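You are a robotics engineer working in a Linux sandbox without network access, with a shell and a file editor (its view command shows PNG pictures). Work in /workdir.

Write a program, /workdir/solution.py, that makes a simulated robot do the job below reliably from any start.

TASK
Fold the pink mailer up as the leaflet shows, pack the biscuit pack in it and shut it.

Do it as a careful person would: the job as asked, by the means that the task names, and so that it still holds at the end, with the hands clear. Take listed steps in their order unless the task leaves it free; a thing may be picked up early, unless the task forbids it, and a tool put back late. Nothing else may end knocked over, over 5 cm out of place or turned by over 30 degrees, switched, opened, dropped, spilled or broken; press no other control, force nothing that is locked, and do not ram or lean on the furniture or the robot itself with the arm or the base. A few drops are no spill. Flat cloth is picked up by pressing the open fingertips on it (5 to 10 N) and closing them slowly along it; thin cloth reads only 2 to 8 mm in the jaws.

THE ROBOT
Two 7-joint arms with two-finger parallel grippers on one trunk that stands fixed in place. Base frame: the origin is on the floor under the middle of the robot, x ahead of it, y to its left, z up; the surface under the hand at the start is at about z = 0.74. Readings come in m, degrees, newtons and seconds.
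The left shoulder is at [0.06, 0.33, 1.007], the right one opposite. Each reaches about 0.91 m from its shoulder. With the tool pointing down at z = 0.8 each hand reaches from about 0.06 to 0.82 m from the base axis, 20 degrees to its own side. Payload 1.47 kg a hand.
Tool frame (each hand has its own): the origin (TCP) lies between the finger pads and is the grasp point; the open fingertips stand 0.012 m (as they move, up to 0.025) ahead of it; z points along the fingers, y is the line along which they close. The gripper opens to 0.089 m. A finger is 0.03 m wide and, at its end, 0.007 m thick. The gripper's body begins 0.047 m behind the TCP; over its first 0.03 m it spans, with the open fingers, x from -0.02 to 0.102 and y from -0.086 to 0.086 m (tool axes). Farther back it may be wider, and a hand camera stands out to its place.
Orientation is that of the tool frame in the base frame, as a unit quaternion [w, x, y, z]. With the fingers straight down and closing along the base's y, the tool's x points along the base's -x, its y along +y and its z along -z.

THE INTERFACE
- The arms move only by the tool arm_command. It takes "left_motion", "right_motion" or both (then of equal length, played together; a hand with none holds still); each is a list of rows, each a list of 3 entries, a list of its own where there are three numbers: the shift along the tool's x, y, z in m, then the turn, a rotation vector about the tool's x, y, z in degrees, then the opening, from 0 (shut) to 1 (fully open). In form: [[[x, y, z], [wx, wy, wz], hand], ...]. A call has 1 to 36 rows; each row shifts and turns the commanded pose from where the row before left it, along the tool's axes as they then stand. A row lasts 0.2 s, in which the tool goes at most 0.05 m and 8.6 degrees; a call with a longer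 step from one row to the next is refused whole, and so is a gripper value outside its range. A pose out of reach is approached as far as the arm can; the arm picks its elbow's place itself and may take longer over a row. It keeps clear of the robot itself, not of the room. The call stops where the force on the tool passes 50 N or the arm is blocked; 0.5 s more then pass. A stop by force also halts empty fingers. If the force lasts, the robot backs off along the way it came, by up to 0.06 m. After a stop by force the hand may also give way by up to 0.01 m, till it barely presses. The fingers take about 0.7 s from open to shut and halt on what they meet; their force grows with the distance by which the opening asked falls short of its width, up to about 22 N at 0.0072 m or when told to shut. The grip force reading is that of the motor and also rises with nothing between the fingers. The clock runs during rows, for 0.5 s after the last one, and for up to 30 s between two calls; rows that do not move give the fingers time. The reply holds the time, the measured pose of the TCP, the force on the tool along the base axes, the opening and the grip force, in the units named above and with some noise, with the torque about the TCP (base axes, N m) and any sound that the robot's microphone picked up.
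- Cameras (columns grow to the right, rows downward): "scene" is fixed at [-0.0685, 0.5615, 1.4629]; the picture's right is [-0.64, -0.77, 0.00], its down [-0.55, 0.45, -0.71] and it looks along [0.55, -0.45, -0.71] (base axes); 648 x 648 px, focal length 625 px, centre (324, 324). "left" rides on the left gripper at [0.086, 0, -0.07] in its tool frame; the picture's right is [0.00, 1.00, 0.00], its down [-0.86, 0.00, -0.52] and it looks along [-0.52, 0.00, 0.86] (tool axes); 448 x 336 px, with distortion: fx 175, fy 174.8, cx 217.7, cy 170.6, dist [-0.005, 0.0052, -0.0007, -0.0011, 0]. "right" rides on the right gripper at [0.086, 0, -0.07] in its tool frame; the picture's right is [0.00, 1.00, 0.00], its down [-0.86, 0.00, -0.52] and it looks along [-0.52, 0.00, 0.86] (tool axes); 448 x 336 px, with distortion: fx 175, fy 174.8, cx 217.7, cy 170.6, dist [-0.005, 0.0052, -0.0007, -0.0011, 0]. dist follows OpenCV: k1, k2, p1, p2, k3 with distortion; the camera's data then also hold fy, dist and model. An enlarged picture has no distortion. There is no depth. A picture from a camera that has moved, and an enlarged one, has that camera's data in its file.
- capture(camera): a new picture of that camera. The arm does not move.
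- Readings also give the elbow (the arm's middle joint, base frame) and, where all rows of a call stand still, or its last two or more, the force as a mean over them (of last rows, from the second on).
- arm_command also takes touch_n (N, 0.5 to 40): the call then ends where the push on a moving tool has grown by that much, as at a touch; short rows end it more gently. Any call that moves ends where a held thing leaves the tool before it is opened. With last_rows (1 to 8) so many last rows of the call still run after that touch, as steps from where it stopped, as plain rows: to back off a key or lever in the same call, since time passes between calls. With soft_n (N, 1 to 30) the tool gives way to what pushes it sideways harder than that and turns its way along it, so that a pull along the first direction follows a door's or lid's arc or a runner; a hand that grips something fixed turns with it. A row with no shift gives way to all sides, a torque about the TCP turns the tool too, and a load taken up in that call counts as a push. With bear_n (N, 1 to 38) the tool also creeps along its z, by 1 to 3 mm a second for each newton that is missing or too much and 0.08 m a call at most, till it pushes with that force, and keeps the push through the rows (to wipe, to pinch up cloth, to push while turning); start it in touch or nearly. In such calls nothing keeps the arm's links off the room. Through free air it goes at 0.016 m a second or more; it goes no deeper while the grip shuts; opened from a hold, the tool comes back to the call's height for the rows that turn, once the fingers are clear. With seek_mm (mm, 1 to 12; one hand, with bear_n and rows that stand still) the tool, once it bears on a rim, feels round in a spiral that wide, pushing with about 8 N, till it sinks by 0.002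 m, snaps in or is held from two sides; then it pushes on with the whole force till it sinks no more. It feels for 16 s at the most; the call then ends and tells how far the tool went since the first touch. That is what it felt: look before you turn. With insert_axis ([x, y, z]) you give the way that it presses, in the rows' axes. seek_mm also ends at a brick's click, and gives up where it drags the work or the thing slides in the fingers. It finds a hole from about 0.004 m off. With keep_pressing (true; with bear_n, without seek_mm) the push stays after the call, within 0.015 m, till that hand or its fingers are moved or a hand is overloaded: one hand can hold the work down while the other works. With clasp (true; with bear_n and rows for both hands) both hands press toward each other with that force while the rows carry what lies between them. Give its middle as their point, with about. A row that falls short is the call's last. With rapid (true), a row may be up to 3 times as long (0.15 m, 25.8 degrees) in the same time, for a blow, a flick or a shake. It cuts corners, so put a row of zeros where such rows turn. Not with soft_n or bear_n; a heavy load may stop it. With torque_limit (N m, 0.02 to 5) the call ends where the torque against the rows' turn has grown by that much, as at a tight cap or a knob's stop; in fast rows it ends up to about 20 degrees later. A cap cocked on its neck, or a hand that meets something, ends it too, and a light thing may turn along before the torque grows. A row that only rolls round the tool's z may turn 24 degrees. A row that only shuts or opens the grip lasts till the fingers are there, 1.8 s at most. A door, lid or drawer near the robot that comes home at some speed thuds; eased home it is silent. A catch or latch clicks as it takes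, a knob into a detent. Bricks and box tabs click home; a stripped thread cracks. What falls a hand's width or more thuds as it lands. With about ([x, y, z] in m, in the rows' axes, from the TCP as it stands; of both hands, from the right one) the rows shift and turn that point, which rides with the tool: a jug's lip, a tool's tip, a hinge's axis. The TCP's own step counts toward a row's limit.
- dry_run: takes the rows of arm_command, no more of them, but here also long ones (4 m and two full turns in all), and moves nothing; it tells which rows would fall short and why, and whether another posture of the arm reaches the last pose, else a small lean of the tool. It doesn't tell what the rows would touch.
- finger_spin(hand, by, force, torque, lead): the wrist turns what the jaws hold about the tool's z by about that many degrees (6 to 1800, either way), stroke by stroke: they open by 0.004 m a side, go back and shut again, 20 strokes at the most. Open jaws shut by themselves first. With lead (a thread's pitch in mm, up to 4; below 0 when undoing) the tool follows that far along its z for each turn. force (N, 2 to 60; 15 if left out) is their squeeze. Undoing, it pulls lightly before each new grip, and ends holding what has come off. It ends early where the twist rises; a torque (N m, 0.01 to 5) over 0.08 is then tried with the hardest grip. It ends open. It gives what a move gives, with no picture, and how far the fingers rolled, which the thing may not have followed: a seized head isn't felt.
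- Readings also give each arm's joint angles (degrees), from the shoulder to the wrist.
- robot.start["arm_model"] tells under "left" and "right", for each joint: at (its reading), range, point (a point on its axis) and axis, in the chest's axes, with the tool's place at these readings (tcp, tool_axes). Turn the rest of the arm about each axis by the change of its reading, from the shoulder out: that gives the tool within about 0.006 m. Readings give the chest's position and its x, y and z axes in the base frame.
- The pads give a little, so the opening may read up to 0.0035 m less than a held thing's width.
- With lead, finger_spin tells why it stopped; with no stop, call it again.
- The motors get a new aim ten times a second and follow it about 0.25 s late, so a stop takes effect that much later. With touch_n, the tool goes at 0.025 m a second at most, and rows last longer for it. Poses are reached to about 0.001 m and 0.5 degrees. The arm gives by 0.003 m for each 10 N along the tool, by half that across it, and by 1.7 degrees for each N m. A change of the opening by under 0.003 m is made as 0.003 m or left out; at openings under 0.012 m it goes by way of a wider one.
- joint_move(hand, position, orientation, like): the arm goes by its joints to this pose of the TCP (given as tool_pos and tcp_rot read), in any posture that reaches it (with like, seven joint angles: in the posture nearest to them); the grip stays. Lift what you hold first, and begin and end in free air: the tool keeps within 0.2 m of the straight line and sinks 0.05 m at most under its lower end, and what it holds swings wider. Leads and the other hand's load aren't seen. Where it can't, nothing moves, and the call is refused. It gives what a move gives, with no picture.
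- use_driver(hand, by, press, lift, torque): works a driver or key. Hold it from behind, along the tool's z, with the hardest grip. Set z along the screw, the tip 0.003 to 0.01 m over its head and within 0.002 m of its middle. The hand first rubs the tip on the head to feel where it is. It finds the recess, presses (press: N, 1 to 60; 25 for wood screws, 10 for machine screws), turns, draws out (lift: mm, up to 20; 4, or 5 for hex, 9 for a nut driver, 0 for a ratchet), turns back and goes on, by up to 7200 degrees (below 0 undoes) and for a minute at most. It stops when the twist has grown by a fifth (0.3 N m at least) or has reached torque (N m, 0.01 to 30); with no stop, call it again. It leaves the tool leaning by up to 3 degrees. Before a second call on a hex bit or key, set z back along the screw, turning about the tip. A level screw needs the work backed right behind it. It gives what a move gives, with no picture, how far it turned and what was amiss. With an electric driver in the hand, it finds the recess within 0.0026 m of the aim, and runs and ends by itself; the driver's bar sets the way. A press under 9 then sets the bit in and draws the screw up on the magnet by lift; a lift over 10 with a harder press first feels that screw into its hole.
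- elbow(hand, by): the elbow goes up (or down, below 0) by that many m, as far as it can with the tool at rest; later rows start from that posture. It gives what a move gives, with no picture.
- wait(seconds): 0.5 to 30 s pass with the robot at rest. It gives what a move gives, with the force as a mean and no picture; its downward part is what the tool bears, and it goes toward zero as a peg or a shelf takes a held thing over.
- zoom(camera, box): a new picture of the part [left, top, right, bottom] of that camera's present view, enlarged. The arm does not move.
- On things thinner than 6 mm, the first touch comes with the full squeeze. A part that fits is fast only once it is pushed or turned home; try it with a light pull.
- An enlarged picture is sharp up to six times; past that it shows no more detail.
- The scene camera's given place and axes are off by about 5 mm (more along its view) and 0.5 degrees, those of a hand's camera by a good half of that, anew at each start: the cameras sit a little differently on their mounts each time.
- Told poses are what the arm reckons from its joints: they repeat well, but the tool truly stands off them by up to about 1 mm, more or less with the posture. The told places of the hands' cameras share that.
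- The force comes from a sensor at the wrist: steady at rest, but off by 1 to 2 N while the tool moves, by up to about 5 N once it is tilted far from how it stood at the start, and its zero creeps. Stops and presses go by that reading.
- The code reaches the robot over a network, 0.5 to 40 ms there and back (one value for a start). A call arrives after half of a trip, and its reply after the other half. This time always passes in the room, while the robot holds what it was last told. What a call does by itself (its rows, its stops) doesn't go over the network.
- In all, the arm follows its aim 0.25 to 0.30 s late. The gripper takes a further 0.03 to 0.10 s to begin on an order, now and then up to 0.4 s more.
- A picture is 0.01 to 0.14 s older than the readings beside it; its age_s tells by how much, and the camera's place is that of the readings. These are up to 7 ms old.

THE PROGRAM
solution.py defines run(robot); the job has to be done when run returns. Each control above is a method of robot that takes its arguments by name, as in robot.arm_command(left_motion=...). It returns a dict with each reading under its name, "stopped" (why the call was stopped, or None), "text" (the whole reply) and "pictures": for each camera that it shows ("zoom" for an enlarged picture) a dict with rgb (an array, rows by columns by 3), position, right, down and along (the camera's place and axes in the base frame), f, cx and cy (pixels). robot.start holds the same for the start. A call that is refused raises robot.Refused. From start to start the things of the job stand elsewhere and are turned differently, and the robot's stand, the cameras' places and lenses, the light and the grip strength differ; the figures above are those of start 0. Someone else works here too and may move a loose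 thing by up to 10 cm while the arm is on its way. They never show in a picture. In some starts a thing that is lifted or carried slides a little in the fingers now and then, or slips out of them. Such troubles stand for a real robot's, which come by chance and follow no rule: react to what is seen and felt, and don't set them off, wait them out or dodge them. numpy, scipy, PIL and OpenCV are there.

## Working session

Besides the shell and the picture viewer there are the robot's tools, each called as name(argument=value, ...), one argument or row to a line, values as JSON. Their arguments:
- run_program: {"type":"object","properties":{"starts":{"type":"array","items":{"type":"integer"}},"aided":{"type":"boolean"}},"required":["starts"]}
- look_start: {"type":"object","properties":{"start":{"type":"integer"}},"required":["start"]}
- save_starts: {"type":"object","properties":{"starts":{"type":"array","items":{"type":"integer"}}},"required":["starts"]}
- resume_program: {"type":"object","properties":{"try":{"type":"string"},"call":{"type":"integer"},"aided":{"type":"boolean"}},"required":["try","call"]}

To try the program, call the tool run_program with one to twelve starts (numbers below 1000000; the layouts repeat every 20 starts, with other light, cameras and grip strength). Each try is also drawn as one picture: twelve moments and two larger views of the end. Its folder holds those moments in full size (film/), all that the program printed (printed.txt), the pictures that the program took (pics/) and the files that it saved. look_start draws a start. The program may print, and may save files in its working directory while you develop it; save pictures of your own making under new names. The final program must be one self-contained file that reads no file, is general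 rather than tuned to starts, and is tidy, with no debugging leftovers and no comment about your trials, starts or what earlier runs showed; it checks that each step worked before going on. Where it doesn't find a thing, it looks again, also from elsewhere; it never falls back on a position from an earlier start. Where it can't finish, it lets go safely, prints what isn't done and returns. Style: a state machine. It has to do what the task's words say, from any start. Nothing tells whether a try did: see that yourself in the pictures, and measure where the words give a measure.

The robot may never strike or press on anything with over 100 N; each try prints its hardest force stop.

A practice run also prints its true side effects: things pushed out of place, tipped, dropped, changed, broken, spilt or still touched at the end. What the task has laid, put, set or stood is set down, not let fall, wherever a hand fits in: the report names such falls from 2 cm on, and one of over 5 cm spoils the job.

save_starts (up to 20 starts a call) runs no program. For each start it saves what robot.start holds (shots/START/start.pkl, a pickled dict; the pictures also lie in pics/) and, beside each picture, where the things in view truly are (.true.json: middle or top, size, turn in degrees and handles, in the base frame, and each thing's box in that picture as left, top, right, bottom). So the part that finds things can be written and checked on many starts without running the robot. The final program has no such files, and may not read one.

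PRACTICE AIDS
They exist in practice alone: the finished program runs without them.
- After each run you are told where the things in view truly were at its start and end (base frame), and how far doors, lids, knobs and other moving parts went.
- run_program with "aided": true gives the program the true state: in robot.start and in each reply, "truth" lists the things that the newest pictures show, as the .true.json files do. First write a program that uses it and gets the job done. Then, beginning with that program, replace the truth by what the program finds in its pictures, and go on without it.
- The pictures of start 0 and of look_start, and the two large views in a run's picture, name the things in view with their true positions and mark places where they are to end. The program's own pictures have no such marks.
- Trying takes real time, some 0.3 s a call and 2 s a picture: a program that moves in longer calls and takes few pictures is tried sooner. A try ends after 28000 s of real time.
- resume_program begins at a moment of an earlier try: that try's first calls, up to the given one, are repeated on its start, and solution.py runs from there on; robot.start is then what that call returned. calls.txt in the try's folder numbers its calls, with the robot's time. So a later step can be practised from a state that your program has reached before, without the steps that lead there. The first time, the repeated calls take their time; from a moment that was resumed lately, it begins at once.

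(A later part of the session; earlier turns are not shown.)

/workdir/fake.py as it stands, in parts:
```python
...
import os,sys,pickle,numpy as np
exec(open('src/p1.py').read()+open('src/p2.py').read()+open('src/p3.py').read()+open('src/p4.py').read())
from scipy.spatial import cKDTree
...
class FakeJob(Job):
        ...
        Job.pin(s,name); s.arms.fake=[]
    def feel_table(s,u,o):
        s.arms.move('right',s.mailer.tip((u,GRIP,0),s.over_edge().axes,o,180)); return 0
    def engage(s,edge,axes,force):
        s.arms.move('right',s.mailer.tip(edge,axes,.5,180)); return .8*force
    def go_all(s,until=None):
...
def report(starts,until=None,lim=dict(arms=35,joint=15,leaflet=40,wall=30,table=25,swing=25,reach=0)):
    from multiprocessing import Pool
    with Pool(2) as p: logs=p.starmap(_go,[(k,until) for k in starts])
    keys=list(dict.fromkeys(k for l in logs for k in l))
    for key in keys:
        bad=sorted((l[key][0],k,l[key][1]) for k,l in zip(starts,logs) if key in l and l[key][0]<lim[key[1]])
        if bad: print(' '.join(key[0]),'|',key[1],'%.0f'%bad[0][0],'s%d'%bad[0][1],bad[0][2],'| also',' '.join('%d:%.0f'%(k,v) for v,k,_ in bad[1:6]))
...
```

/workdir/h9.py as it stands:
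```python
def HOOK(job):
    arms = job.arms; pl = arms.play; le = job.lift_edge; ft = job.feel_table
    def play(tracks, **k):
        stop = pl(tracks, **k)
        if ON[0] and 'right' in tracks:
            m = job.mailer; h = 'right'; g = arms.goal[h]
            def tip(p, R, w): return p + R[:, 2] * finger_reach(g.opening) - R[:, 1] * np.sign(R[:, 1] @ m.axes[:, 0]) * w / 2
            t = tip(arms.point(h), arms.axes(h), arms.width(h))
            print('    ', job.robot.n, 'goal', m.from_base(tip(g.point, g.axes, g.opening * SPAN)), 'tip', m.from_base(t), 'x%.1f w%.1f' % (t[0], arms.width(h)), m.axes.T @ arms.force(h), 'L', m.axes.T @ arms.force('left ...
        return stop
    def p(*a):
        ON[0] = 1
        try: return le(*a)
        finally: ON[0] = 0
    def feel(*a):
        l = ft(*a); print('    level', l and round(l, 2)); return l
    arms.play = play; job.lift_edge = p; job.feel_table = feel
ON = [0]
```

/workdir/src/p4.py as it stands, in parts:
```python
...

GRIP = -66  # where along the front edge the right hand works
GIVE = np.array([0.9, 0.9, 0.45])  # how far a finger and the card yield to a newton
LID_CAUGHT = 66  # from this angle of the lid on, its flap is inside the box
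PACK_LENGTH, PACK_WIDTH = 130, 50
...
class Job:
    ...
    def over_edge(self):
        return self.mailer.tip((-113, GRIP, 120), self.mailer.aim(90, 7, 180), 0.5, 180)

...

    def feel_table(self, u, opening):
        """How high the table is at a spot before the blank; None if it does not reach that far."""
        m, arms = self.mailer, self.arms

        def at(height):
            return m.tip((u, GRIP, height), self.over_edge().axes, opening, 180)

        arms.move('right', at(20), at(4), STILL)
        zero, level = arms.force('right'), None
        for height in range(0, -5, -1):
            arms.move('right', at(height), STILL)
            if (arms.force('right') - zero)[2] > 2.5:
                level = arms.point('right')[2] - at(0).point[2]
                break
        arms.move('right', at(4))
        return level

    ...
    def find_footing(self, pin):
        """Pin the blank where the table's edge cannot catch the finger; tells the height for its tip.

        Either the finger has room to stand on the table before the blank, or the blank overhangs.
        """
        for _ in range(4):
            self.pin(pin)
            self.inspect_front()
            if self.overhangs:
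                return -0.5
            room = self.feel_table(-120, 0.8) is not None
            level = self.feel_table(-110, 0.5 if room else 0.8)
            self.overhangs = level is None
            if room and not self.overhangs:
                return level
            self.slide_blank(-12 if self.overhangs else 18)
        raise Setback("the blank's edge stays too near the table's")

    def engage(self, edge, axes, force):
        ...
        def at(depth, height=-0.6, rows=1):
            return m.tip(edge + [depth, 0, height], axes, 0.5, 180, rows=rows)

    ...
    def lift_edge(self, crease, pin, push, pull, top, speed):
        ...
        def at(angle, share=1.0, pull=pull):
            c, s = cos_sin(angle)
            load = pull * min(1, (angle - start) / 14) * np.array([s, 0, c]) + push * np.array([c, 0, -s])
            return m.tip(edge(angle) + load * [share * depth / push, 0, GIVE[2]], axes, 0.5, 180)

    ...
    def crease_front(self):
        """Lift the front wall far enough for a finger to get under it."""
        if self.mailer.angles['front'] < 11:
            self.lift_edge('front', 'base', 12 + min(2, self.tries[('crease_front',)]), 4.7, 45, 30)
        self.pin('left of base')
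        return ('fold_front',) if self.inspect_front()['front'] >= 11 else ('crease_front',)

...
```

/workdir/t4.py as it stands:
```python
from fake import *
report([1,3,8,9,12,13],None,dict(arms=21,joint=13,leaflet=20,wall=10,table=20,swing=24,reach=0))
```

```bash
cd /workdir && export OMP_NUM_THREADS=1 && python - <<'E'
s = open('src/p4.py').read()
s = s.replace('''GRIP = -66  # where along the front edge the right hand works
''', '''GRIP = -66  # where along the front edge the right hand works
STRADDLE = 0.7  # an opening that keeps the rear finger off the card while the front one is at that edge
''')
s = s.replace("def feel_table(self, u, opening):", "def feel_table(self, u):")
s = s.replace("self.over_edge().axes, opening, 180)", "self.over_edge().axes, STRADDLE, 180)")
s = s.replace('''            room = self.feel_table(-120, 0.8) is not None
            level = self.feel_table(-110, 0.5 if room else 0.8)
            self.overhangs = level is None
            if room and not self.overhangs:
                return level
''', '''            far, near = self.feel_table(-120), self.feel_table(-110)
            if None not in (far, near):
                return near
            self.overhangs = near is None
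''')
s = s.replace("return m.tip(edge + [depth, 0, height], axes, 0.5, 180, rows=rows)", "return m.tip(edge + [depth, 0, height], axes, STRADDLE, 180, rows=rows)")
s = s.replace("GIVE[2]], axes, 0.5, 180)", "GIVE[2]], axes, STRADDLE, 180)")
s = s.replace("for height in range(0, -5, -1):", "for height in range(0, -4, -1):")
s = s.replace("                return -0.5\n", "                return 0\n")
open('src/p4.py', 'w').write(s)
f = open('fake.py').read()
f = f.replace("def feel_table(s,u,o):", "def feel_table(s,u):").replace("s.over_edge().axes,o,180)", "s.over_edge().axes,STRADDLE,180)").replace("s.mailer.tip(edge,axes,.5,180)", "s.mailer.tip(edge,axes,STRADDLE,180)")
open('fake.py', 'w').write(f)
E
cat > t5.py <<'E'
from fake import *
report(eval(sys.argv[1]),'fold_front',dict(arms=45,joint=15,leaflet=30,wall=-40,table=20,swing=24,reach=0))
E
python t5.py 'range(20)'; sed -i 's/^STRADDLE = 0.7/STRADDLE = 0.5/' src/p4.py; echo; python t5.py 'range(20)';  sed -i 's/^STRADDLE = 0.5/STRADDLE = 0.7/' src/p4.py; grep -n "def gripper" -A22 clr.py
```

```text
crease_back | arms 37 s0 l.arm2/r.arm5 lift_edge:329<crease_back:436 | also 12:43 3:43 16:43
crease_front | arms 12 s0 l.knuckle/r.finger lift_edge:329<crease_front:443 | also 3:12 19:13 12:13 2:13 13:13

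crease_back | arms 38 s0 l.arm2/r.arm5 lift_edge:329<crease_back:436 | also 12:44
crease_front | arms 28 s0 l.knuckle/r.knuckle lift_edge:329<crease_front:443 | also 3:28 19:28 12:28 2:28 13:28
20:def gripper(g):
21-    w=44.4*g; tz=tipz(g)*1000; P={}
22-    f=np.vstack([boxpts((-15,w,tz-40),(15,w+6.5,tz),2),boxpts((-8,w+6.5,tz-42),(8,w+13,tz-8),3)])
23-    j=(w+10,tz-46); k=(46+34*g,-41-24*g)
24-    kn=np.vstack([bar(j,(20,-66),14,6),bar(j,(j[0]+15+2*g,j[1]-15),8,6),bar((j[0]+15+2*g,j[1]-15),k,7,6),bar(k,(35,-70-10*g),7,6)])
25-    m=np.array([1,-1,1])
26-    P['finger']=np.vstack([f,f*m]); P['knuckle']=np.vstack([kn,kn*m])
27-    b=[]
28-    for z in np.arange(-46,-151,-4):
29-        hx=23+(-46-z)*.135; hy=50-max(0,-90-z)*.12
30-        b.append(boxpts((-hx,-hy,z),(hx,hy,z+.01),4 if z==-46 else 5))
31-        if z!=-46: b[-1]=b[-1][(np.abs(b[-1][:,0])>hx-.1)|(np.abs(b[-1][:,1])>hy-.1)]
32-    b=np.vstack(b); P['body']=b[(np.abs(b[:,0])/(24+(-46-b[:,2])*.135))**6+(np.abs(b[:,1])/51)**6<1.55]
33-    P['box']=boxpts((-56,-16,-118),(-32,16,-80))
34-    P['cam']=np.vstack([boxpts((-12,-12,-12),(12,12,12))@rot(Y,-31).T+[93,0,-83],boxpts((0,-7,-4),(60,7,4))@rot(Y,-32).T+[36,0,-122]])
35-    P['ring']=np.vstack([[[38*np.cos(a),38*np.sin(a),z] for a in np.linspace(0,6.28,50) for z in range(-180,-149,5)],boxpts((-10,38,-172),(10,52,-152))])
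36-    return P
37-class Sim(Job):
38-    def __init__(s,start=19):
39-        st=pickle.load(open(f'shots/{start}/start.pkl','rb')); s.model=st['arm_model']; s.chest=np.array(st['chest position'])
40-        x,y,h=POSES[start][:3]; s.c=np.array([x,y,.74]); s.M=rot(Z,np.degrees(h)); s.q={}
41-    def hand(s,h,wp,arm=True):
42-        p,R,g=wp[:3]; out={n:(q/1000@R.T+p-s.c)@s.M*1000 for n,q in gripper(round(g,2)).items()}
```

```bash
cd /workdir && export OMP_NUM_THREADS=1 && sed -i 's/^STRADDLE = 0.7/STRADDLE = 0.6/' src/p4.py && python t5.py '[0,2,3,12]' && ./B "$(cat h9.py)" 'STOP_AT=lambda s,j: s[0]=="fold_front"'
```

```text
crease_back | arms 37 s0 l.arm2/r.arm5 lift_edge:329<crease_back:436 | also 12:44
crease_front | arms 21 s0 l.knuckle/r.knuckle lift_edge:329<crease_front:443 | also 3:21 12:21 2:22
```

run_program(
  starts=[256,242,243,240],
  aided=true,
)

```text
start 256: the program ran to its end; ended at 118 s after 82 calls; force stops 0; side effects: mailer is still touched; picture: runs/100_start256/film.png
truly, at the start (base frame, m): pink mailer middle [0.39, 0.118, 0.741], turned -101.0 degrees; biscuit pack middle [0.604, -0.131, 0.75], turned -15.0 degrees; pink mailer inside top [0.394, 0.117, 0.743], turned -101.0 degrees; pink mailer right inner wall middle [0.356, -0.058, 0.741], turned to 0.0 degrees (shut 90.0, open 0.0); pink mailer right back ear middle [0.445, -0.007, 0.741], turned to 0.0 degrees (shut 90.0, open 0.0); pink mailer right wall top middle [0.362, -0.029, 0.741], turned to 0.0 degrees (shut 90.0, open 0.0); pink mailer right lid wing middle [0.526, -0.011, 0.741], turned to 0.0 degrees (shut 90.0, open 0.0); pink mailer right outer wall middle [0.368, 0.0, 0.741], turned to -0.0 degrees (shut 90.0, open 0.0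); pink mailer right front ear middle [0.293, 0.022, 0.741], turned to -0.0 degrees (shut 90.0, open 0.0); pink mailer back wall middle [0.468, 0.103, 0.741], turned to -0.0 degrees (shut 90.0, open 0.0); pink mailer lid middle [0.544, 0.089, 0.741], turned to -0.0 degrees (shut 90.0, open 0.0); pink mailer left outer wall middle [0.413, 0.236, 0.741], turned to -0.0 degrees (shut 90.0, open 0.0); pink mailer left wall top middle [0.418, 0.265, 0.741], turned to 0.0 degrees (shut 90.0, open 0.0); pink mailer left front ear middle [0.335, 0.244, 0.741], turned to -0.0 degrees (shut 90.0, open 0.0); pink mailer left inner wall middle [0.424, 0.294, 0.741], turned to 0.0 degrees (shut 90.0, open 0.0); pink mailer tuck flap middle [0.616, 0.075, 0.741], turned to -0.0 degrees (shut 90.0, open 0.0)
truly, at the end (base frame, m): pink mailer middle [0.379, 0.121, 0.741], turned -101.0 degrees; biscuit pack middle [0.604, -0.131, 0.75], turned -15.0 degrees; pink mailer inside top [0.383, 0.12, 0.743], turned -101.0 degrees; pink mailer left outer wall middle [0.402, 0.239, 0.742], turned to 0.6 degrees (shut 90.0, open 0.0); pink mailer left back ear middle [0.476, 0.217, 0.75], turned to 0.1 degrees (shut 90.0, open 0.0); pink mailer left wall top middle [0.408, 0.268, 0.742], turned to -0.0 degrees (shut 90.0, open 0.0); pink mailer back wall middle [0.456, 0.106, 0.75], turned to 19.1 degrees (shut 90.0, open 0.0); pink mailer left inner wall middle [0.413, 0.297, 0.742], turned to -0.0 degrees (shut 90.0, open 0.0); pink mailer left front ear middle [0.326, 0.246, 0.751], turned to -0.0 degrees (shut 90.0, open 0.0); pink mailer left lid wing middle [0.547, 0.191, 0.776], turned to 0.1 degrees (shut 90.0, open 0.0); pink mailer front wall middle [0.304, 0.136, 0.751],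 turned to 22.1 degrees (shut 90.0, open 0.0); pink mailer right front ear middle [0.283, 0.025, 0.751], turned to 0.0 degrees (shut 90.0, open 0.0); pink mailer lid middle [0.527, 0.092, 0.775], turned to 0.0 degrees (shut 90.0, open 0.0); pink mailer right outer wall middle [0.356, 0.003, 0.742], turned to 0.7 degrees (shut 90.0, open 0.0); pink mailer right wall top middle [0.351, -0.026, 0.742], turned to -0.0 degrees (shut 90.0, open 0.0); pink mailer right back ear middle [0.433, -0.004, 0.75], turned to 0.4 degrees (shut 90.0, open 0.0)
truly, parts that move: pink mailer right inner wall turns from 90 (shut) to 0 (open) degrees: 0 at the start, 0 to 0 on the way, -0 at the end; pink mailer right back ear turns from 90 (shut) to 0 (open) degrees: 0 at the start, -0.5 to 0.4 on the way, 0.4 at the end; pink mailer right wall top turns from 90 (shut) to 0 (open) degrees: 0 at the start, 0 to 0 on the way, -0 at the end; pink mailer right lid wing turns from 90 (shut) to 0 (open) degrees: 0 at the start, 0 to 0.3 on the way, 0.3 at the end; pink mailer right outer wall turns from 90 (shut) to 0 (open) degrees: -0 at the start, -0 to 4 on the way, 0.7 at the end; pink mailer right front ear turns from 90 (shut) to 0 (open) degrees: -0 at the start, -0 to -0 on the way, 0 at the end; pink mailer back wall turns from 90 (shut) to 0 (open) degrees: -0 at the start, -0 to 53 on the way, 19.1 at the end; pink mailer lid turns from 90 (shut) to 0 (open) degrees: -0 at the start, -0 to 0.3 on the way, 0 at the end

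start 242: the program ran to its end; ended at 120 s after 81 calls; force stops 0; side effects: mailer is still touched; picture: runs/100_start242/film.png
truly, at the start (base frame, m): pink mailer middle [0.346, 0.139, 0.741], turned -103.0 degrees; biscuit pack middle [0.544, -0.138, 0.75], turned -103.0 degrees; pink mailer inside top [0.35, 0.138, 0.743], turned -103.0 degrees; pink mailer right lid wing middle [0.476, 0.005, 0.741], turned to 0.0 degrees (shut 90.0, open 0.0); pink mailer right back ear middle [0.396, 0.011, 0.741], turned to 0.0 degrees (shut 90.0, open 0.0); pink mailer right inner wall middle [0.305, -0.036, 0.741], turned to 0.0 degrees (shut 90.0, open 0.0); pink mailer right wall top middle [0.312, -0.007, 0.741], turned to 0.0 degrees (shut 90.0, open 0.0); pink mailer right outer wall middle [0.319, 0.022, 0.741], turned to -0.0 degrees (shut 90.0, open 0.0); pink mailer lid middle [0.498, 0.103, 0.741], turned to -0.0 degrees (shut 90.0, open 0.0); pink mailer left wall top middle [0.38, 0.285, 0.741], turned to 0.0 degrees (shut 90.0, open 0.0); pink mailer left outer wall middle [0.373, 0.256, 0.741], turned to -0.0 degrees (shut 90.0, open 0.0); pink mailer left inner wall middle [0.387, 0.313, 0.741], turned to 0.0 degrees (shut 90.0, open 0.0); pink mailer tuck flap middle [0.57, 0.087, 0.741], turned to -0.0 degrees (shut 90.0, open 0.0); pink mailer back wall middle [0.423, 0.121, 0.741], turned to -0.0 degrees (shut 90.0, open 0.0); pink mailer left front ear middle [0.296, 0.266, 0.741], turned to -0.0 degrees (shut 90.0, open 0.0); pink mailer left back ear middle [0.447, 0.231, 0.741], turned to 0.0 degrees (shut 90.0, open 0.0)
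truly, at the end (base frame, m): pink mailer middle [0.335, 0.142, 0.741], turned -103.0 degrees; biscuit pack middle [0.544, -0.138, 0.75], turned -103.0 degrees; pink mailer inside top [0.339, 0.141, 0.743], turned -103.0 degrees; pink mailer left outer wall middle [0.362, 0.259, 0.742], turned to 0.6 degrees (shut 90.0, open 0.0); pink mailer left back ear middle [0.435, 0.234, 0.75], turned to 0.1 degrees (shut 90.0, open 0.0); pink mailer left wall top middle [0.369, 0.288, 0.742], turned to -0.0 degrees (shut 90.0, open 0.0); pink mailer back wall middle [0.41, 0.124, 0.75], turned to 19.0 degrees (shut 90.0, open 0.0); pink mailer left inner wall middle [0.376, 0.316, 0.742], turned to -0.0 degrees (shut 90.0, open 0.0); pink mailer left front ear middle [0.287, 0.269, 0.751], turned to 0.0 degrees (shut 90.0, open 0.0); pink mailer left lid wing middle [0.505, 0.205, 0.776], turned to 0.1 degrees (shut 90.0, open 0.0); pink mailer front wall middle [0.26, 0.159, 0.752], turned to 23.1 degrees (shut 90.0, open 0.0); pink mailer right front ear middle [0.235, 0.05, 0.751], turned to -0.0 degrees (shut 90.0, open 0.0); pink mailer lid middle [0.481, 0.107, 0.775], turned to 0.0 degrees (shut 90.0, open 0.0); pink mailer right outer wall middle [0.307, 0.025, 0.742], turned to 0.7 degrees (shut 90.0, open 0.0); pink mailer right wall top middle [0.3, -0.004, 0.742], turned to -0.0 degrees (shut 90.0, open 0.0); pink mailer right back ear middle [0.383, 0.015, 0.75], turned to 0.4 degrees (shut 90.0, open 0.0)
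truly, parts that move: pink mailer right lid wing turns from 90 (shut) to 0 (open) degrees: 0 at the start, 0 to 0.3 on the way, 0.3 at the end; pink mailer right back ear turns from 90 (shut) to 0 (open) degrees: 0 at the start, -0.4 to 0.4 on the way, 0.4 at the end; pink mailer right inner wall turns from 90 (shut) to 0 (open) degrees: 0 at the start, 0 to 0 on the way, -0 at the end; pink mailer right wall top turns from 90 (shut) to 0 (open) degrees: 0 at the start, 0 to 0 on the way, -0 at the end; pink mailer right outer wall turns from 90 (shut) to 0 (open) degrees: -0 at the start, -0 to 4.2 on the way, 0.7 at the end; pink mailer lid turns from 90 (shut) to 0 (open) degrees: -0 at the start, -0 to 0.2 on the way, 0 at the end; pink mailer left wall top turns from 90 (shut) to 0 (open) degrees: 0 at the start, 0 to 0 on the way, -0 at the end; pink mailer left outer wall turns from 90 (shut) to 0 (open) degrees: -0 at the start, -0 to 2.9 on the way, 0.6 at the end

start 243: the program ran to its end; ended at 119 s after 84 calls; force stops 0; side effects: mailer is still touched; picture: runs/100_start243/film.png
truly, at the start (base frame, m): pink mailer middle [0.411, 0.172, 0.741], turned -96.0 degrees; biscuit pack middle [0.588, -0.084, 0.75], turned 129.0 degrees; pink mailer inside top [0.415, 0.172, 0.743], turned -96.0 degrees; pink mailer left inner wall middle [0.429, 0.35, 0.741], turned to 0.0 degrees (shut 90.0, open 0.0); pink mailer left wall top middle [0.426, 0.321, 0.741], turned to 0.0 degrees (shut 90.0, open 0.0); pink mailer left back ear middle [0.5, 0.276, 0.741], turned to 0.0 degrees (shut 90.0, open 0.0); pink mailer left outer wall middle [0.423, 0.292, 0.741], turned to -0.0 degrees (shut 90.0, open 0.0); pink mailer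 left lid wing middle [0.578, 0.257, 0.741], turned to 0.0 degrees (shut 90.0, open 0.0); pink mailer right inner wall middle [0.393, -0.006, 0.741], turned to 0.0 degrees (shut 90.0, open 0.0); pink mailer right wall top middle [0.396, 0.023, 0.741], turned to 0.0 degrees (shut 90.0, open 0.0); pink mailer left front ear middle [0.345, 0.292, 0.741], turned to -0.0 degrees (shut 90.0, open 0.0); pink mailer right outer wall middle [0.399, 0.053, 0.741], turned to -0.0 degrees (shut 90.0, open 0.0); pink mailer right front ear middle [0.323, 0.068, 0.741], turned to -0.0 degrees (shut 90.0, open 0.0); pink mailer right back ear middle [0.477, 0.052, 0.741], turned to 0.0 degrees (shut 90.0, open 0.0); pink mailer back wall middle [0.49, 0.164, 0.741], turned to -0.0 degrees (shut 90.0, open 0.0); pink mailer lid middle [0.567, 0.156, 0.741], turned to -0.0 degrees (shut 90.0, open 0.0)
truly, at the end (base frame, m): pink mailer middle [0.401, 0.173, 0.741], turned -95.0 degrees; biscuit pack middle [0.588, -0.084, 0.75], turned 129.0 degrees; pink mailer inside top [0.405, 0.172, 0.743], turned -95.0 degrees; pink mailer left outer wall middle [0.412, 0.292, 0.742], turned to 0.4 degrees (shut 90.0, open 0.0); pink mailer left back ear middle [0.487, 0.278, 0.75], turned to 0.1 degrees (shut 90.0, open 0.0); pink mailer left wall top middle [0.415, 0.322, 0.742], turned to 0.0 degrees (shut 90.0, open 0.0); pink mailer back wall middle [0.478, 0.165, 0.75], turned to 19.5 degrees (shut 90.0, open 0.0); pink mailer left inner wall middle [0.418, 0.351, 0.742], turned to 0.0 degrees (shut 90.0, open 0.0); pink mailer left front ear middle [0.336, 0.292, 0.751], turned to 0.0 degrees (shut 90.0, open 0.0); pink mailer left lid wing middle [0.561, 0.259, 0.776], turned to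 0.1 degrees (shut 90.0, open 0.0); pink mailer front wall middle [0.325, 0.18, 0.752], turned to 23.4 degrees (shut 90.0, open 0.0); pink mailer right front ear middle [0.315, 0.068, 0.752], turned to 0.0 degrees (shut 90.0, open 0.0); pink mailer lid middle [0.551, 0.158, 0.776], turned to 0.0 degrees (shut 90.0, open 0.0); pink mailer right outer wall middle [0.39, 0.053, 0.742], turned to 0.6 degrees (shut 90.0, open 0.0); pink mailer right wall top middle [0.387, 0.024, 0.742], turned to -0.0 degrees (shut 90.0, open 0.0); pink mailer right back ear middle [0.466, 0.053, 0.75], turned to 0.4 degrees (shut 90.0, open 0.0)
truly, parts that move: pink mailer left inner wall turns from 90 (shut) to 0 (open) degrees: 0 at the start, 0 to 0 on the way, 0 at the end; pink mailer left wall top turns from 90 (shut) to 0 (open) degrees: 0 at the start, 0 to 0 on the way, 0 at the end; pink mailer left back ear turns from 90 (shut) to 0 (open) degrees: 0 at the start, 0 to 0.1 on the way, 0.1 at the end; pink mailer left outer wall turns from 90 (shut) to 0 (open) degrees: -0 at the start, -0 to 2.8 on the way, 0.4 at the end; pink mailer left lid wing turns from 90 (shut) to 0 (open) degrees: 0 at the start, 0 to 0.1 on the way, 0.1 at the end; pink mailer right inner wall turns from 90 (shut) to 0 (open) degrees: 0 at the start, 0 to 0 on the way, -0 at the end; pink mailer right wall top turns from 90 (shut) to 0 (open) degrees: 0 at the start, 0 to 0 on the way, -0 at the end; pink mailer left front ear turns from 90 (shut) to 0 (open) degrees: -0 at the start, -0 to -0 on the way, 0 at the end

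start 240: the program ran to its end; ended at 132 s after 93 calls; force stops 0; side effects: mailer is still touched; picture: runs/100_start240/film.png
truly, at the start (base frame, m): pink mailer middle [0.37, 0.193, 0.741], turned -100.0 degrees; biscuit pack middle [0.523, -0.147, 0.75], turned 0.0 degrees; pink mailer inside top [0.374, 0.192, 0.743], turned -100.0 degrees; pink mailer left inner wall middle [0.401, 0.369, 0.741], turned to 0.0 degrees (shut 90.0, open 0.0); pink mailer left wall top middle [0.396, 0.34, 0.741], turned to 0.0 degrees (shut 90.0, open 0.0); pink mailer left outer wall middle [0.391, 0.311, 0.741], turned to -0.0 degrees (shut 90.0, open 0.0); pink mailer left front ear middle [0.313, 0.317, 0.741], turned to -0.0 degrees (shut 90.0, open 0.0); pink mailer left back ear middle [0.466, 0.29, 0.741], turned to 0.0 degrees (shut 90.0, open 0.0); pink mailer right inner wall middle [0.339, 0.016, 0.741], turned to 0.0 degrees (shut 90.0, open 0.0); pink mailer left lid wing middle [0.542, 0.265, 0.741], turned to 0.0 degrees (shut 90.0, open 0.0); pink mailer right wall top middle [0.344, 0.045, 0.741], turned to 0.0 degrees (shut 90.0, open 0.0); pink mailer front wall middle [0.292, 0.206, 0.741], turned to -0.0 degrees (shut 90.0, open 0.0); pink mailer back wall middle [0.448, 0.179, 0.741], turned to -0.0 degrees (shut 90.0, open 0.0); pink mailer right back ear middle [0.427, 0.068, 0.741], turned to 0.0 degrees (shut 90.0, open 0.0); pink mailer right outer wall middle [0.349, 0.075, 0.741], turned to -0.0 degrees (shut 90.0, open 0.0); pink mailer right lid wing middle [0.507, 0.066, 0.741], turned to 0.0 degrees (shut 90.0, open 0.0)
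truly, at the end (base frame, m): pink mailer middle [0.378, 0.189, 0.741], turned -99.0 degrees; biscuit pack middle [0.523, -0.147, 0.75], turned 0.0 degrees; pink mailer inside top [0.382, 0.188, 0.743], turned -99.0 degrees; pink mailer left outer wall middle [0.397, 0.307, 0.742], turned to 0.5 degrees (shut 90.0, open 0.0); pink mailer left back ear middle [0.472, 0.288, 0.749], turned to 0.1 degrees (shut 90.0, open 0.0); pink mailer left wall top middle [0.402, 0.337, 0.742], turned to 0.0 degrees (shut 90.0, open 0.0); pink mailer back wall middle [0.455, 0.176, 0.75], turned to 18.6 degrees (shut 90.0, open 0.0); pink mailer left inner wall middle [0.407, 0.366, 0.742], turned to 0.0 degrees (shut 90.0, open 0.0); pink mailer left front ear middle [0.321, 0.313, 0.75], turned to -0.0 degrees (shut 90.0, open 0.0); pink mailer left lid wing middle [0.544, 0.264, 0.775], turned to 0.1 degrees (shut 90.0, open 0.0); pink mailer front wall middle [0.302, 0.202, 0.75], turned to 19.8 degrees (shut 90.0, open 0.0); pink mailer right front ear middle [0.284, 0.09, 0.75], turned to -0.0 degrees (shut 90.0, open 0.0); pink mailer lid middle [0.527, 0.164, 0.775], turned to 0.0 degrees (shut 90.0, open 0.0); pink mailer right outer wall middle [0.358, 0.071, 0.742], turned to 0.6 degrees (shut 90.0, open 0.0); pink mailer right wall top middle [0.354, 0.041, 0.742], turned to -0.0 degrees (shut 90.0, open 0.0); pink mailer right back ear middle [0.435, 0.065, 0.75], turned to 0.5 degrees (shut 90.0, open 0.0)
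truly, parts that move: pink mailer left inner wall turns from 90 (shut) to 0 (open) degrees: 0 at the start, 0 to 0 on the way, 0 at the end; pink mailer left wall top turns from 90 (shut) to 0 (open) degrees: 0 at the start, 0 to 0 on the way, 0 at the end; pink mailer left outer wall turns from 90 (shut) to 0 (open) degrees: -0 at the start, -0 to 2.6 on the way, 0.5 at the end; pink mailer left front ear turns from 90 (shut) to 0 (open) degrees: -0 at the start, -0 to -0 on the way, -0 at the end; pink mailer left back ear turns from 90 (shut) to 0 (open) degrees: 0 at the start, 0 to 0.1 on the way, 0.1 at the end; pink mailer right inner wall turns from 90 (shut) to 0 (open) degrees: 0 at the start, 0 to 0 on the way, -0 at the end; pink mailer left lid wing turns from 90 (shut) to 0 (open) degrees: 0 at the start, 0 to 0.1 on the way, 0.1 at the end; pink mailer right wall top turns from 90 (shut) to 0 (open) degrees: 0 at the start, 0 to 0 on the way, -0 at the end
```

```bash
cd /workdir && for d in runs/100_*; do echo "--- $d"; grep -v -e 'goal \[-1[12]0\. *-66\. *[0-9-]*\.\]' -e 'goal \[-113' -e search -e survey -e calib $d/log.txt | cut -c1-150 | sed 's/ L \[.*//'; done
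```

```text
--- runs/100_start240
== crease_back call 20 t=31
 look 30 370 193 -10 e[-0. -0.5 -0.1] 1153/345 F=-0+1 B=0-0
  level None
  level 1.3
 look 51 380 189 -10 e[0.3 -0.5 0.3] 1161/319 F=-0+0 B=0-1
  level 0.8
  level 0.6
   60 goal [-109.2 -66.   2.6] tip [-109.3 -65.9  2.6] x261.4 w53.6 [0.1 0.1 0. ]
   61 goal [-98. -66.  0.] tip [-105.1 -65.9  0.6] x265.6 w55.3 [-8.2 -1.  3.6]
   62 goal [-34.8 -66. 125.7] tip [-40. -65.4 127.7] x329.8 w54.9 [-6. -0.6 4.6]
   63 goal [-85.8 -66.  63.9] tip [-91. -65.8 64.4] x279.5 w54.9 [-6. -0.7 2.6]
 look 71 378 189 -10 e[0.4 0. 0.4] 1231/381 F=1-0 B=19-0
== crease_front call 71 t=102
 look 73 378 189 -10 e[0.4 0. 0.4] 1237/383 F=1-0 B=19-0
  level 0.5
  level 0.9
   82 goal [-109.2 -66.   2.9] tip [-109.4 -66.   3.2] x259.5 w53.2 [-0.1 -0.1 -0.1]
   83 goal [-94.8 -66.  0.3] tip [-105.  -65.9  0.8] x263.8 w55.3 [-10.5  0.1  2.1]
   84 goal [-92.7 -66.  0.3] tip [-104.9 -65.9  0.7] x264.0 w55.6 [-12.2 -0.1  2.4]
   85 goal [-77.7 -66.  35.5] tip [-88.8 -66.2 37. ] x279.8 w56.0 [-11.5 -2.7  5.3]
   86 goal [-91.5 -66.  19.3] tip [-100.5 -66.2  19.6] x268.3 w55.3 [-8.5 -1.7 3.2]
 look 93 378 189 -9 e[-0.5 -0.3 -0.5] 1285/454 F=20+0 B=19-0
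== fold_front call 93 t=132
end t=132 378 189 -9 t0 B=19 F=20
--- runs/100_start242
== crease_back call 20 t=30
 look 30 346 139 -13 e[0. -0.3 0.3] 1123/401 F=-0+1 B=0+0
  level None
  level None
 look 54 337 141 -13 e[-0.2 -0.2 -0.1] 1125/388 F=-0+1 B=0-0
   55 goal [-109.2 -66.   2. ] tip [-109.8 -66.9  2.1] x214.7 w53.5 [-0.3 0.2 0.1]
   56 goal [-98. -66.  -0.6] tip [-105.5 -65.8  -1. ] x219.1 w55.7 [-9.2 0.6 -0.1]
   57 goal [-34.8 -66. 125.1] tip [-40.1 -66.1 127.5] x282.8 w55.7 [-6.9 -3.  5.7]
   58 goal [-85.8 -66.  63.3] tip [-87.2 -66.3 62.3] x236.9 w54.0 [-1.9 -0.6 0.3]
 look 67 335 142 -14 e[-0.4 0.1 0.8] 1228/456 F=1-0 B=19+0
== crease_front call 67 t=98
 look 69 335 142 -14 e[-0.4 0.1 0.8] 1231/463 F=1+0 B=19+0
   70 goal [-109.2 -66.   2. ] tip [-110.6 -66.5  1.5] x211.8 w54.0 [-0.4 0.4 0.1]
   71 goal [-94.8 -66.  -0.6] tip [-104.7 -66.2  -1.6] x217.6 w56.3 [-11.6 -0.  -0.8]
   72 goal [-93.4 -66.  -0.6] tip [-104.4 -66.4  -1.4] x217.9 w56.8 [-13.3  0.5 -0.6]
   73 goal [-78.4 -66.  34.6] tip [-84.6 -65.3 35.8] x237.4 w54.9 [-7.8 -0.6 3.3]
   74 goal [-92. -66.  18.4] tip [-97.1 -65.2 19.8] x225.2 w54.3 [-7.1 0.4 2.6]
 look 81 335 142 -13 e[-0.8 -0.2 -0. ] 1414/476 F=23+0 B=19-0
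== fold_front call 81 t=120
end t=120 335 142 -13 t0 B=19 F=23
--- runs/100_start243
== crease_back call 20 t=24
 look 31 411 172 -6 e[0.1 -0.1 0.1] 1132/332 F=-0+1 B=0-0
  level None
  level None
 look 53 402 172 -6 e[0.5 0.1 -0.1] 1140/324 F=-0+1 B=0-0
   54 goal [-109.2 -66.   2. ] tip [-109.1 -65.9  1.6] x287.0 w53.3 [-0.5 0.  0.1]
   55 goal [-98. -66.  -0.6] tip [-104.9 -65.7  -1.3] x291.2 w54.7 [-8.2 -1.4 1.9]
   56 goal [-97. -66.  -0.6] tip [-104.7 -65.6  -1.3] x291.4 w54.7 [-9.5 -0.8 2.1]
   57 goal [-34. -66. 125.1] tip [-36.7 -65.1 124.7] x359.1 w53.5 [-3.9 0.3 1.2]
   58 goal [-85. -66.  63.3] tip [-85.7 -66.5 62.4] x310.2 w53.5 [-1.7 0.2 0.5]
 look 68 401 173 -6 e[-0.5 -0.3 0. ] 1230/414 F=1+1 B=20-0
== crease_front call 68 t=94
 look 70 401 173 -6 e[-0.5 -0.3 0. ] 1228/410 F=1+1 B=20-0
   71 goal [-109.2 -66.   2. ] tip [-109.9 -65.9  1.4] x284.3 w53.3 [-0.4 0.2 0.2]
   72 goal [-94.8 -66.  -0.6] tip [-104.4 -65.9  -2.4] x289.8 w54.7 [-10.7 -1.3  0.4]
   73 goal [-92.6 -66.  -0.6] tip [-104.3 -65.9  -2.8] x289.9 w55.2 [-13.2 -1.9  0.7]
 STOP 74 stopped in row 3 (right hand): the held thing left the tool; the commanded pose is now the measured one
   74 goal [-77.7 -66.  34.6] tip [-103.3 -66.3  3.1] x290.9 w53.3 [-1.1 -0.3 -0.7]
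   75 goal [-77.7 -66.  34.6] tip [-82.6 -64.5 35.8] x311.6 w54.5 [-7.1 -0.  1.9]
   76 goal [-91.5 -66.  18.4] tip [-94.2 -64.5 20. ] x300.0 w54.0 [-4.7 0.7 1.6]
 look 84 401 173 -5 e[-0.7 -0.5 -0.5] 1350/508 F=23+1 B=20-0
== fold_front call 84 t=119
end t=119 401 173 -5 t0 B=20 F=23
--- runs/100_start256
== crease_back call 20 t=28
 look 31 390 118 -11 e[0.5 0.2 -0.2] 1136/445 F=-0-0 B=0-0
  level None
  level None
 look 54 381 120 -11 e[-0.4 -0. -0.5] 1139/437 F=-0-0 B=0-0
   55 goal [-109.2 -66.   2. ] tip [-110.  -66.1  2.2] x259.7 w53.6 [-0.6 -0.2 0. ]
   56 goal [-98. -66.  -0.6] tip [-105.1 -65.9  -1.4] x264.5 w54.9 [-7.8 0.  1. ]
   57 goal [-96.6 -66.  -0.6] tip [-105.1 -65.9  -1.1] x264.5 w55.3 [-9.9 0.4 0. ]
   58 goal [-33.7 -66. 125.1] tip [-36.1 -65.7 125.1] x332.1 w54.0 [-3.5 0.1 1.3]
   59 goal [-84.7 -66.  63.3] tip [-85.7 -66.6 62.9] x283.4 w53.6 [-1.5 0.8 0.5]
 look 68 379 121 -11 e[0.2 -0.2 -0.6] 1239/478 F=1-1 B=19+0
== crease_front call 68 t=96
 look 70 379 121 -11 e[0.1 -0.4 -0.6] 1233/495 F=1-0 B=19+0
   71 goal [-109.2 -66.   2. ] tip [-110.1 -66.4  1.3] x257.9 w53.6 [-0.7 -0.1 0.2]
   72 goal [-94.8 -66.  -0.6] tip [-104.6 -66.  -1.9] x263.4 w55.6 [-11.9  0.6  0. ]
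   73 goal [-93.3 -66.  -0.6] tip [-104.5 -66.1  -2.1] x263.4 w56.0 [-12.9 -0.5  0.3]
   74 goal [-78.4 -66.  34.6] tip [-85.4 -65.8 35.2] x282.2 w55.3 [-9.4 -0.9 3.7]
   75 goal [-92. -66.  18.4] tip [-96.8 -65.3 18.9] x271.2 w54.9 [-6.2 0.3 2.6]
 look 82 379 121 -11 e[-0.2 -0.1 -0.3] 1430/444 F=22+0 B=19+0
== fold_front call 82 t=118
end t=118 379 121 -11 t0 B=19 F=22
```

```bash
cd /workdir && cat F && ./F && wc -l solution.py && awk 'length>120' solution.py && python t4.py; ls
```

```text
#!/bin/bash
# final build
cd /workdir; python - <<'P'
parts=[open(f'src/p{i}.py').read().strip('\n') for i in (1,2,3,4)]
open('solution.py','w').write('\n\n\n'.join(parts)+'\n')
P
python -m py_compile solution.py
1513 solution.py
B
F
L
LL
__pycache__
card.py
clr.py
e.py
fake.py
final_081.py
final_086.py
final_094.py
gaps.py
geo.py
h1.py
h2.py
h3.py
h4.py
h5.py
h6.py
h7.py
h8.py
h9.py
leaflets.pkl
lib.py
lib0.py
model.pkl
mont.py
ov.py
pics
poses.pkl
pv.py
runs
shots
solution.py
src
src_051
src_053
src_058
src_067
src_073
src_081
src_086
src_094
start0
steps.py
t.py
t1.py
t2.py
t3.py
t4.py
t5.py
t6.py
t7.py
v
vt.py
vtest.py
```

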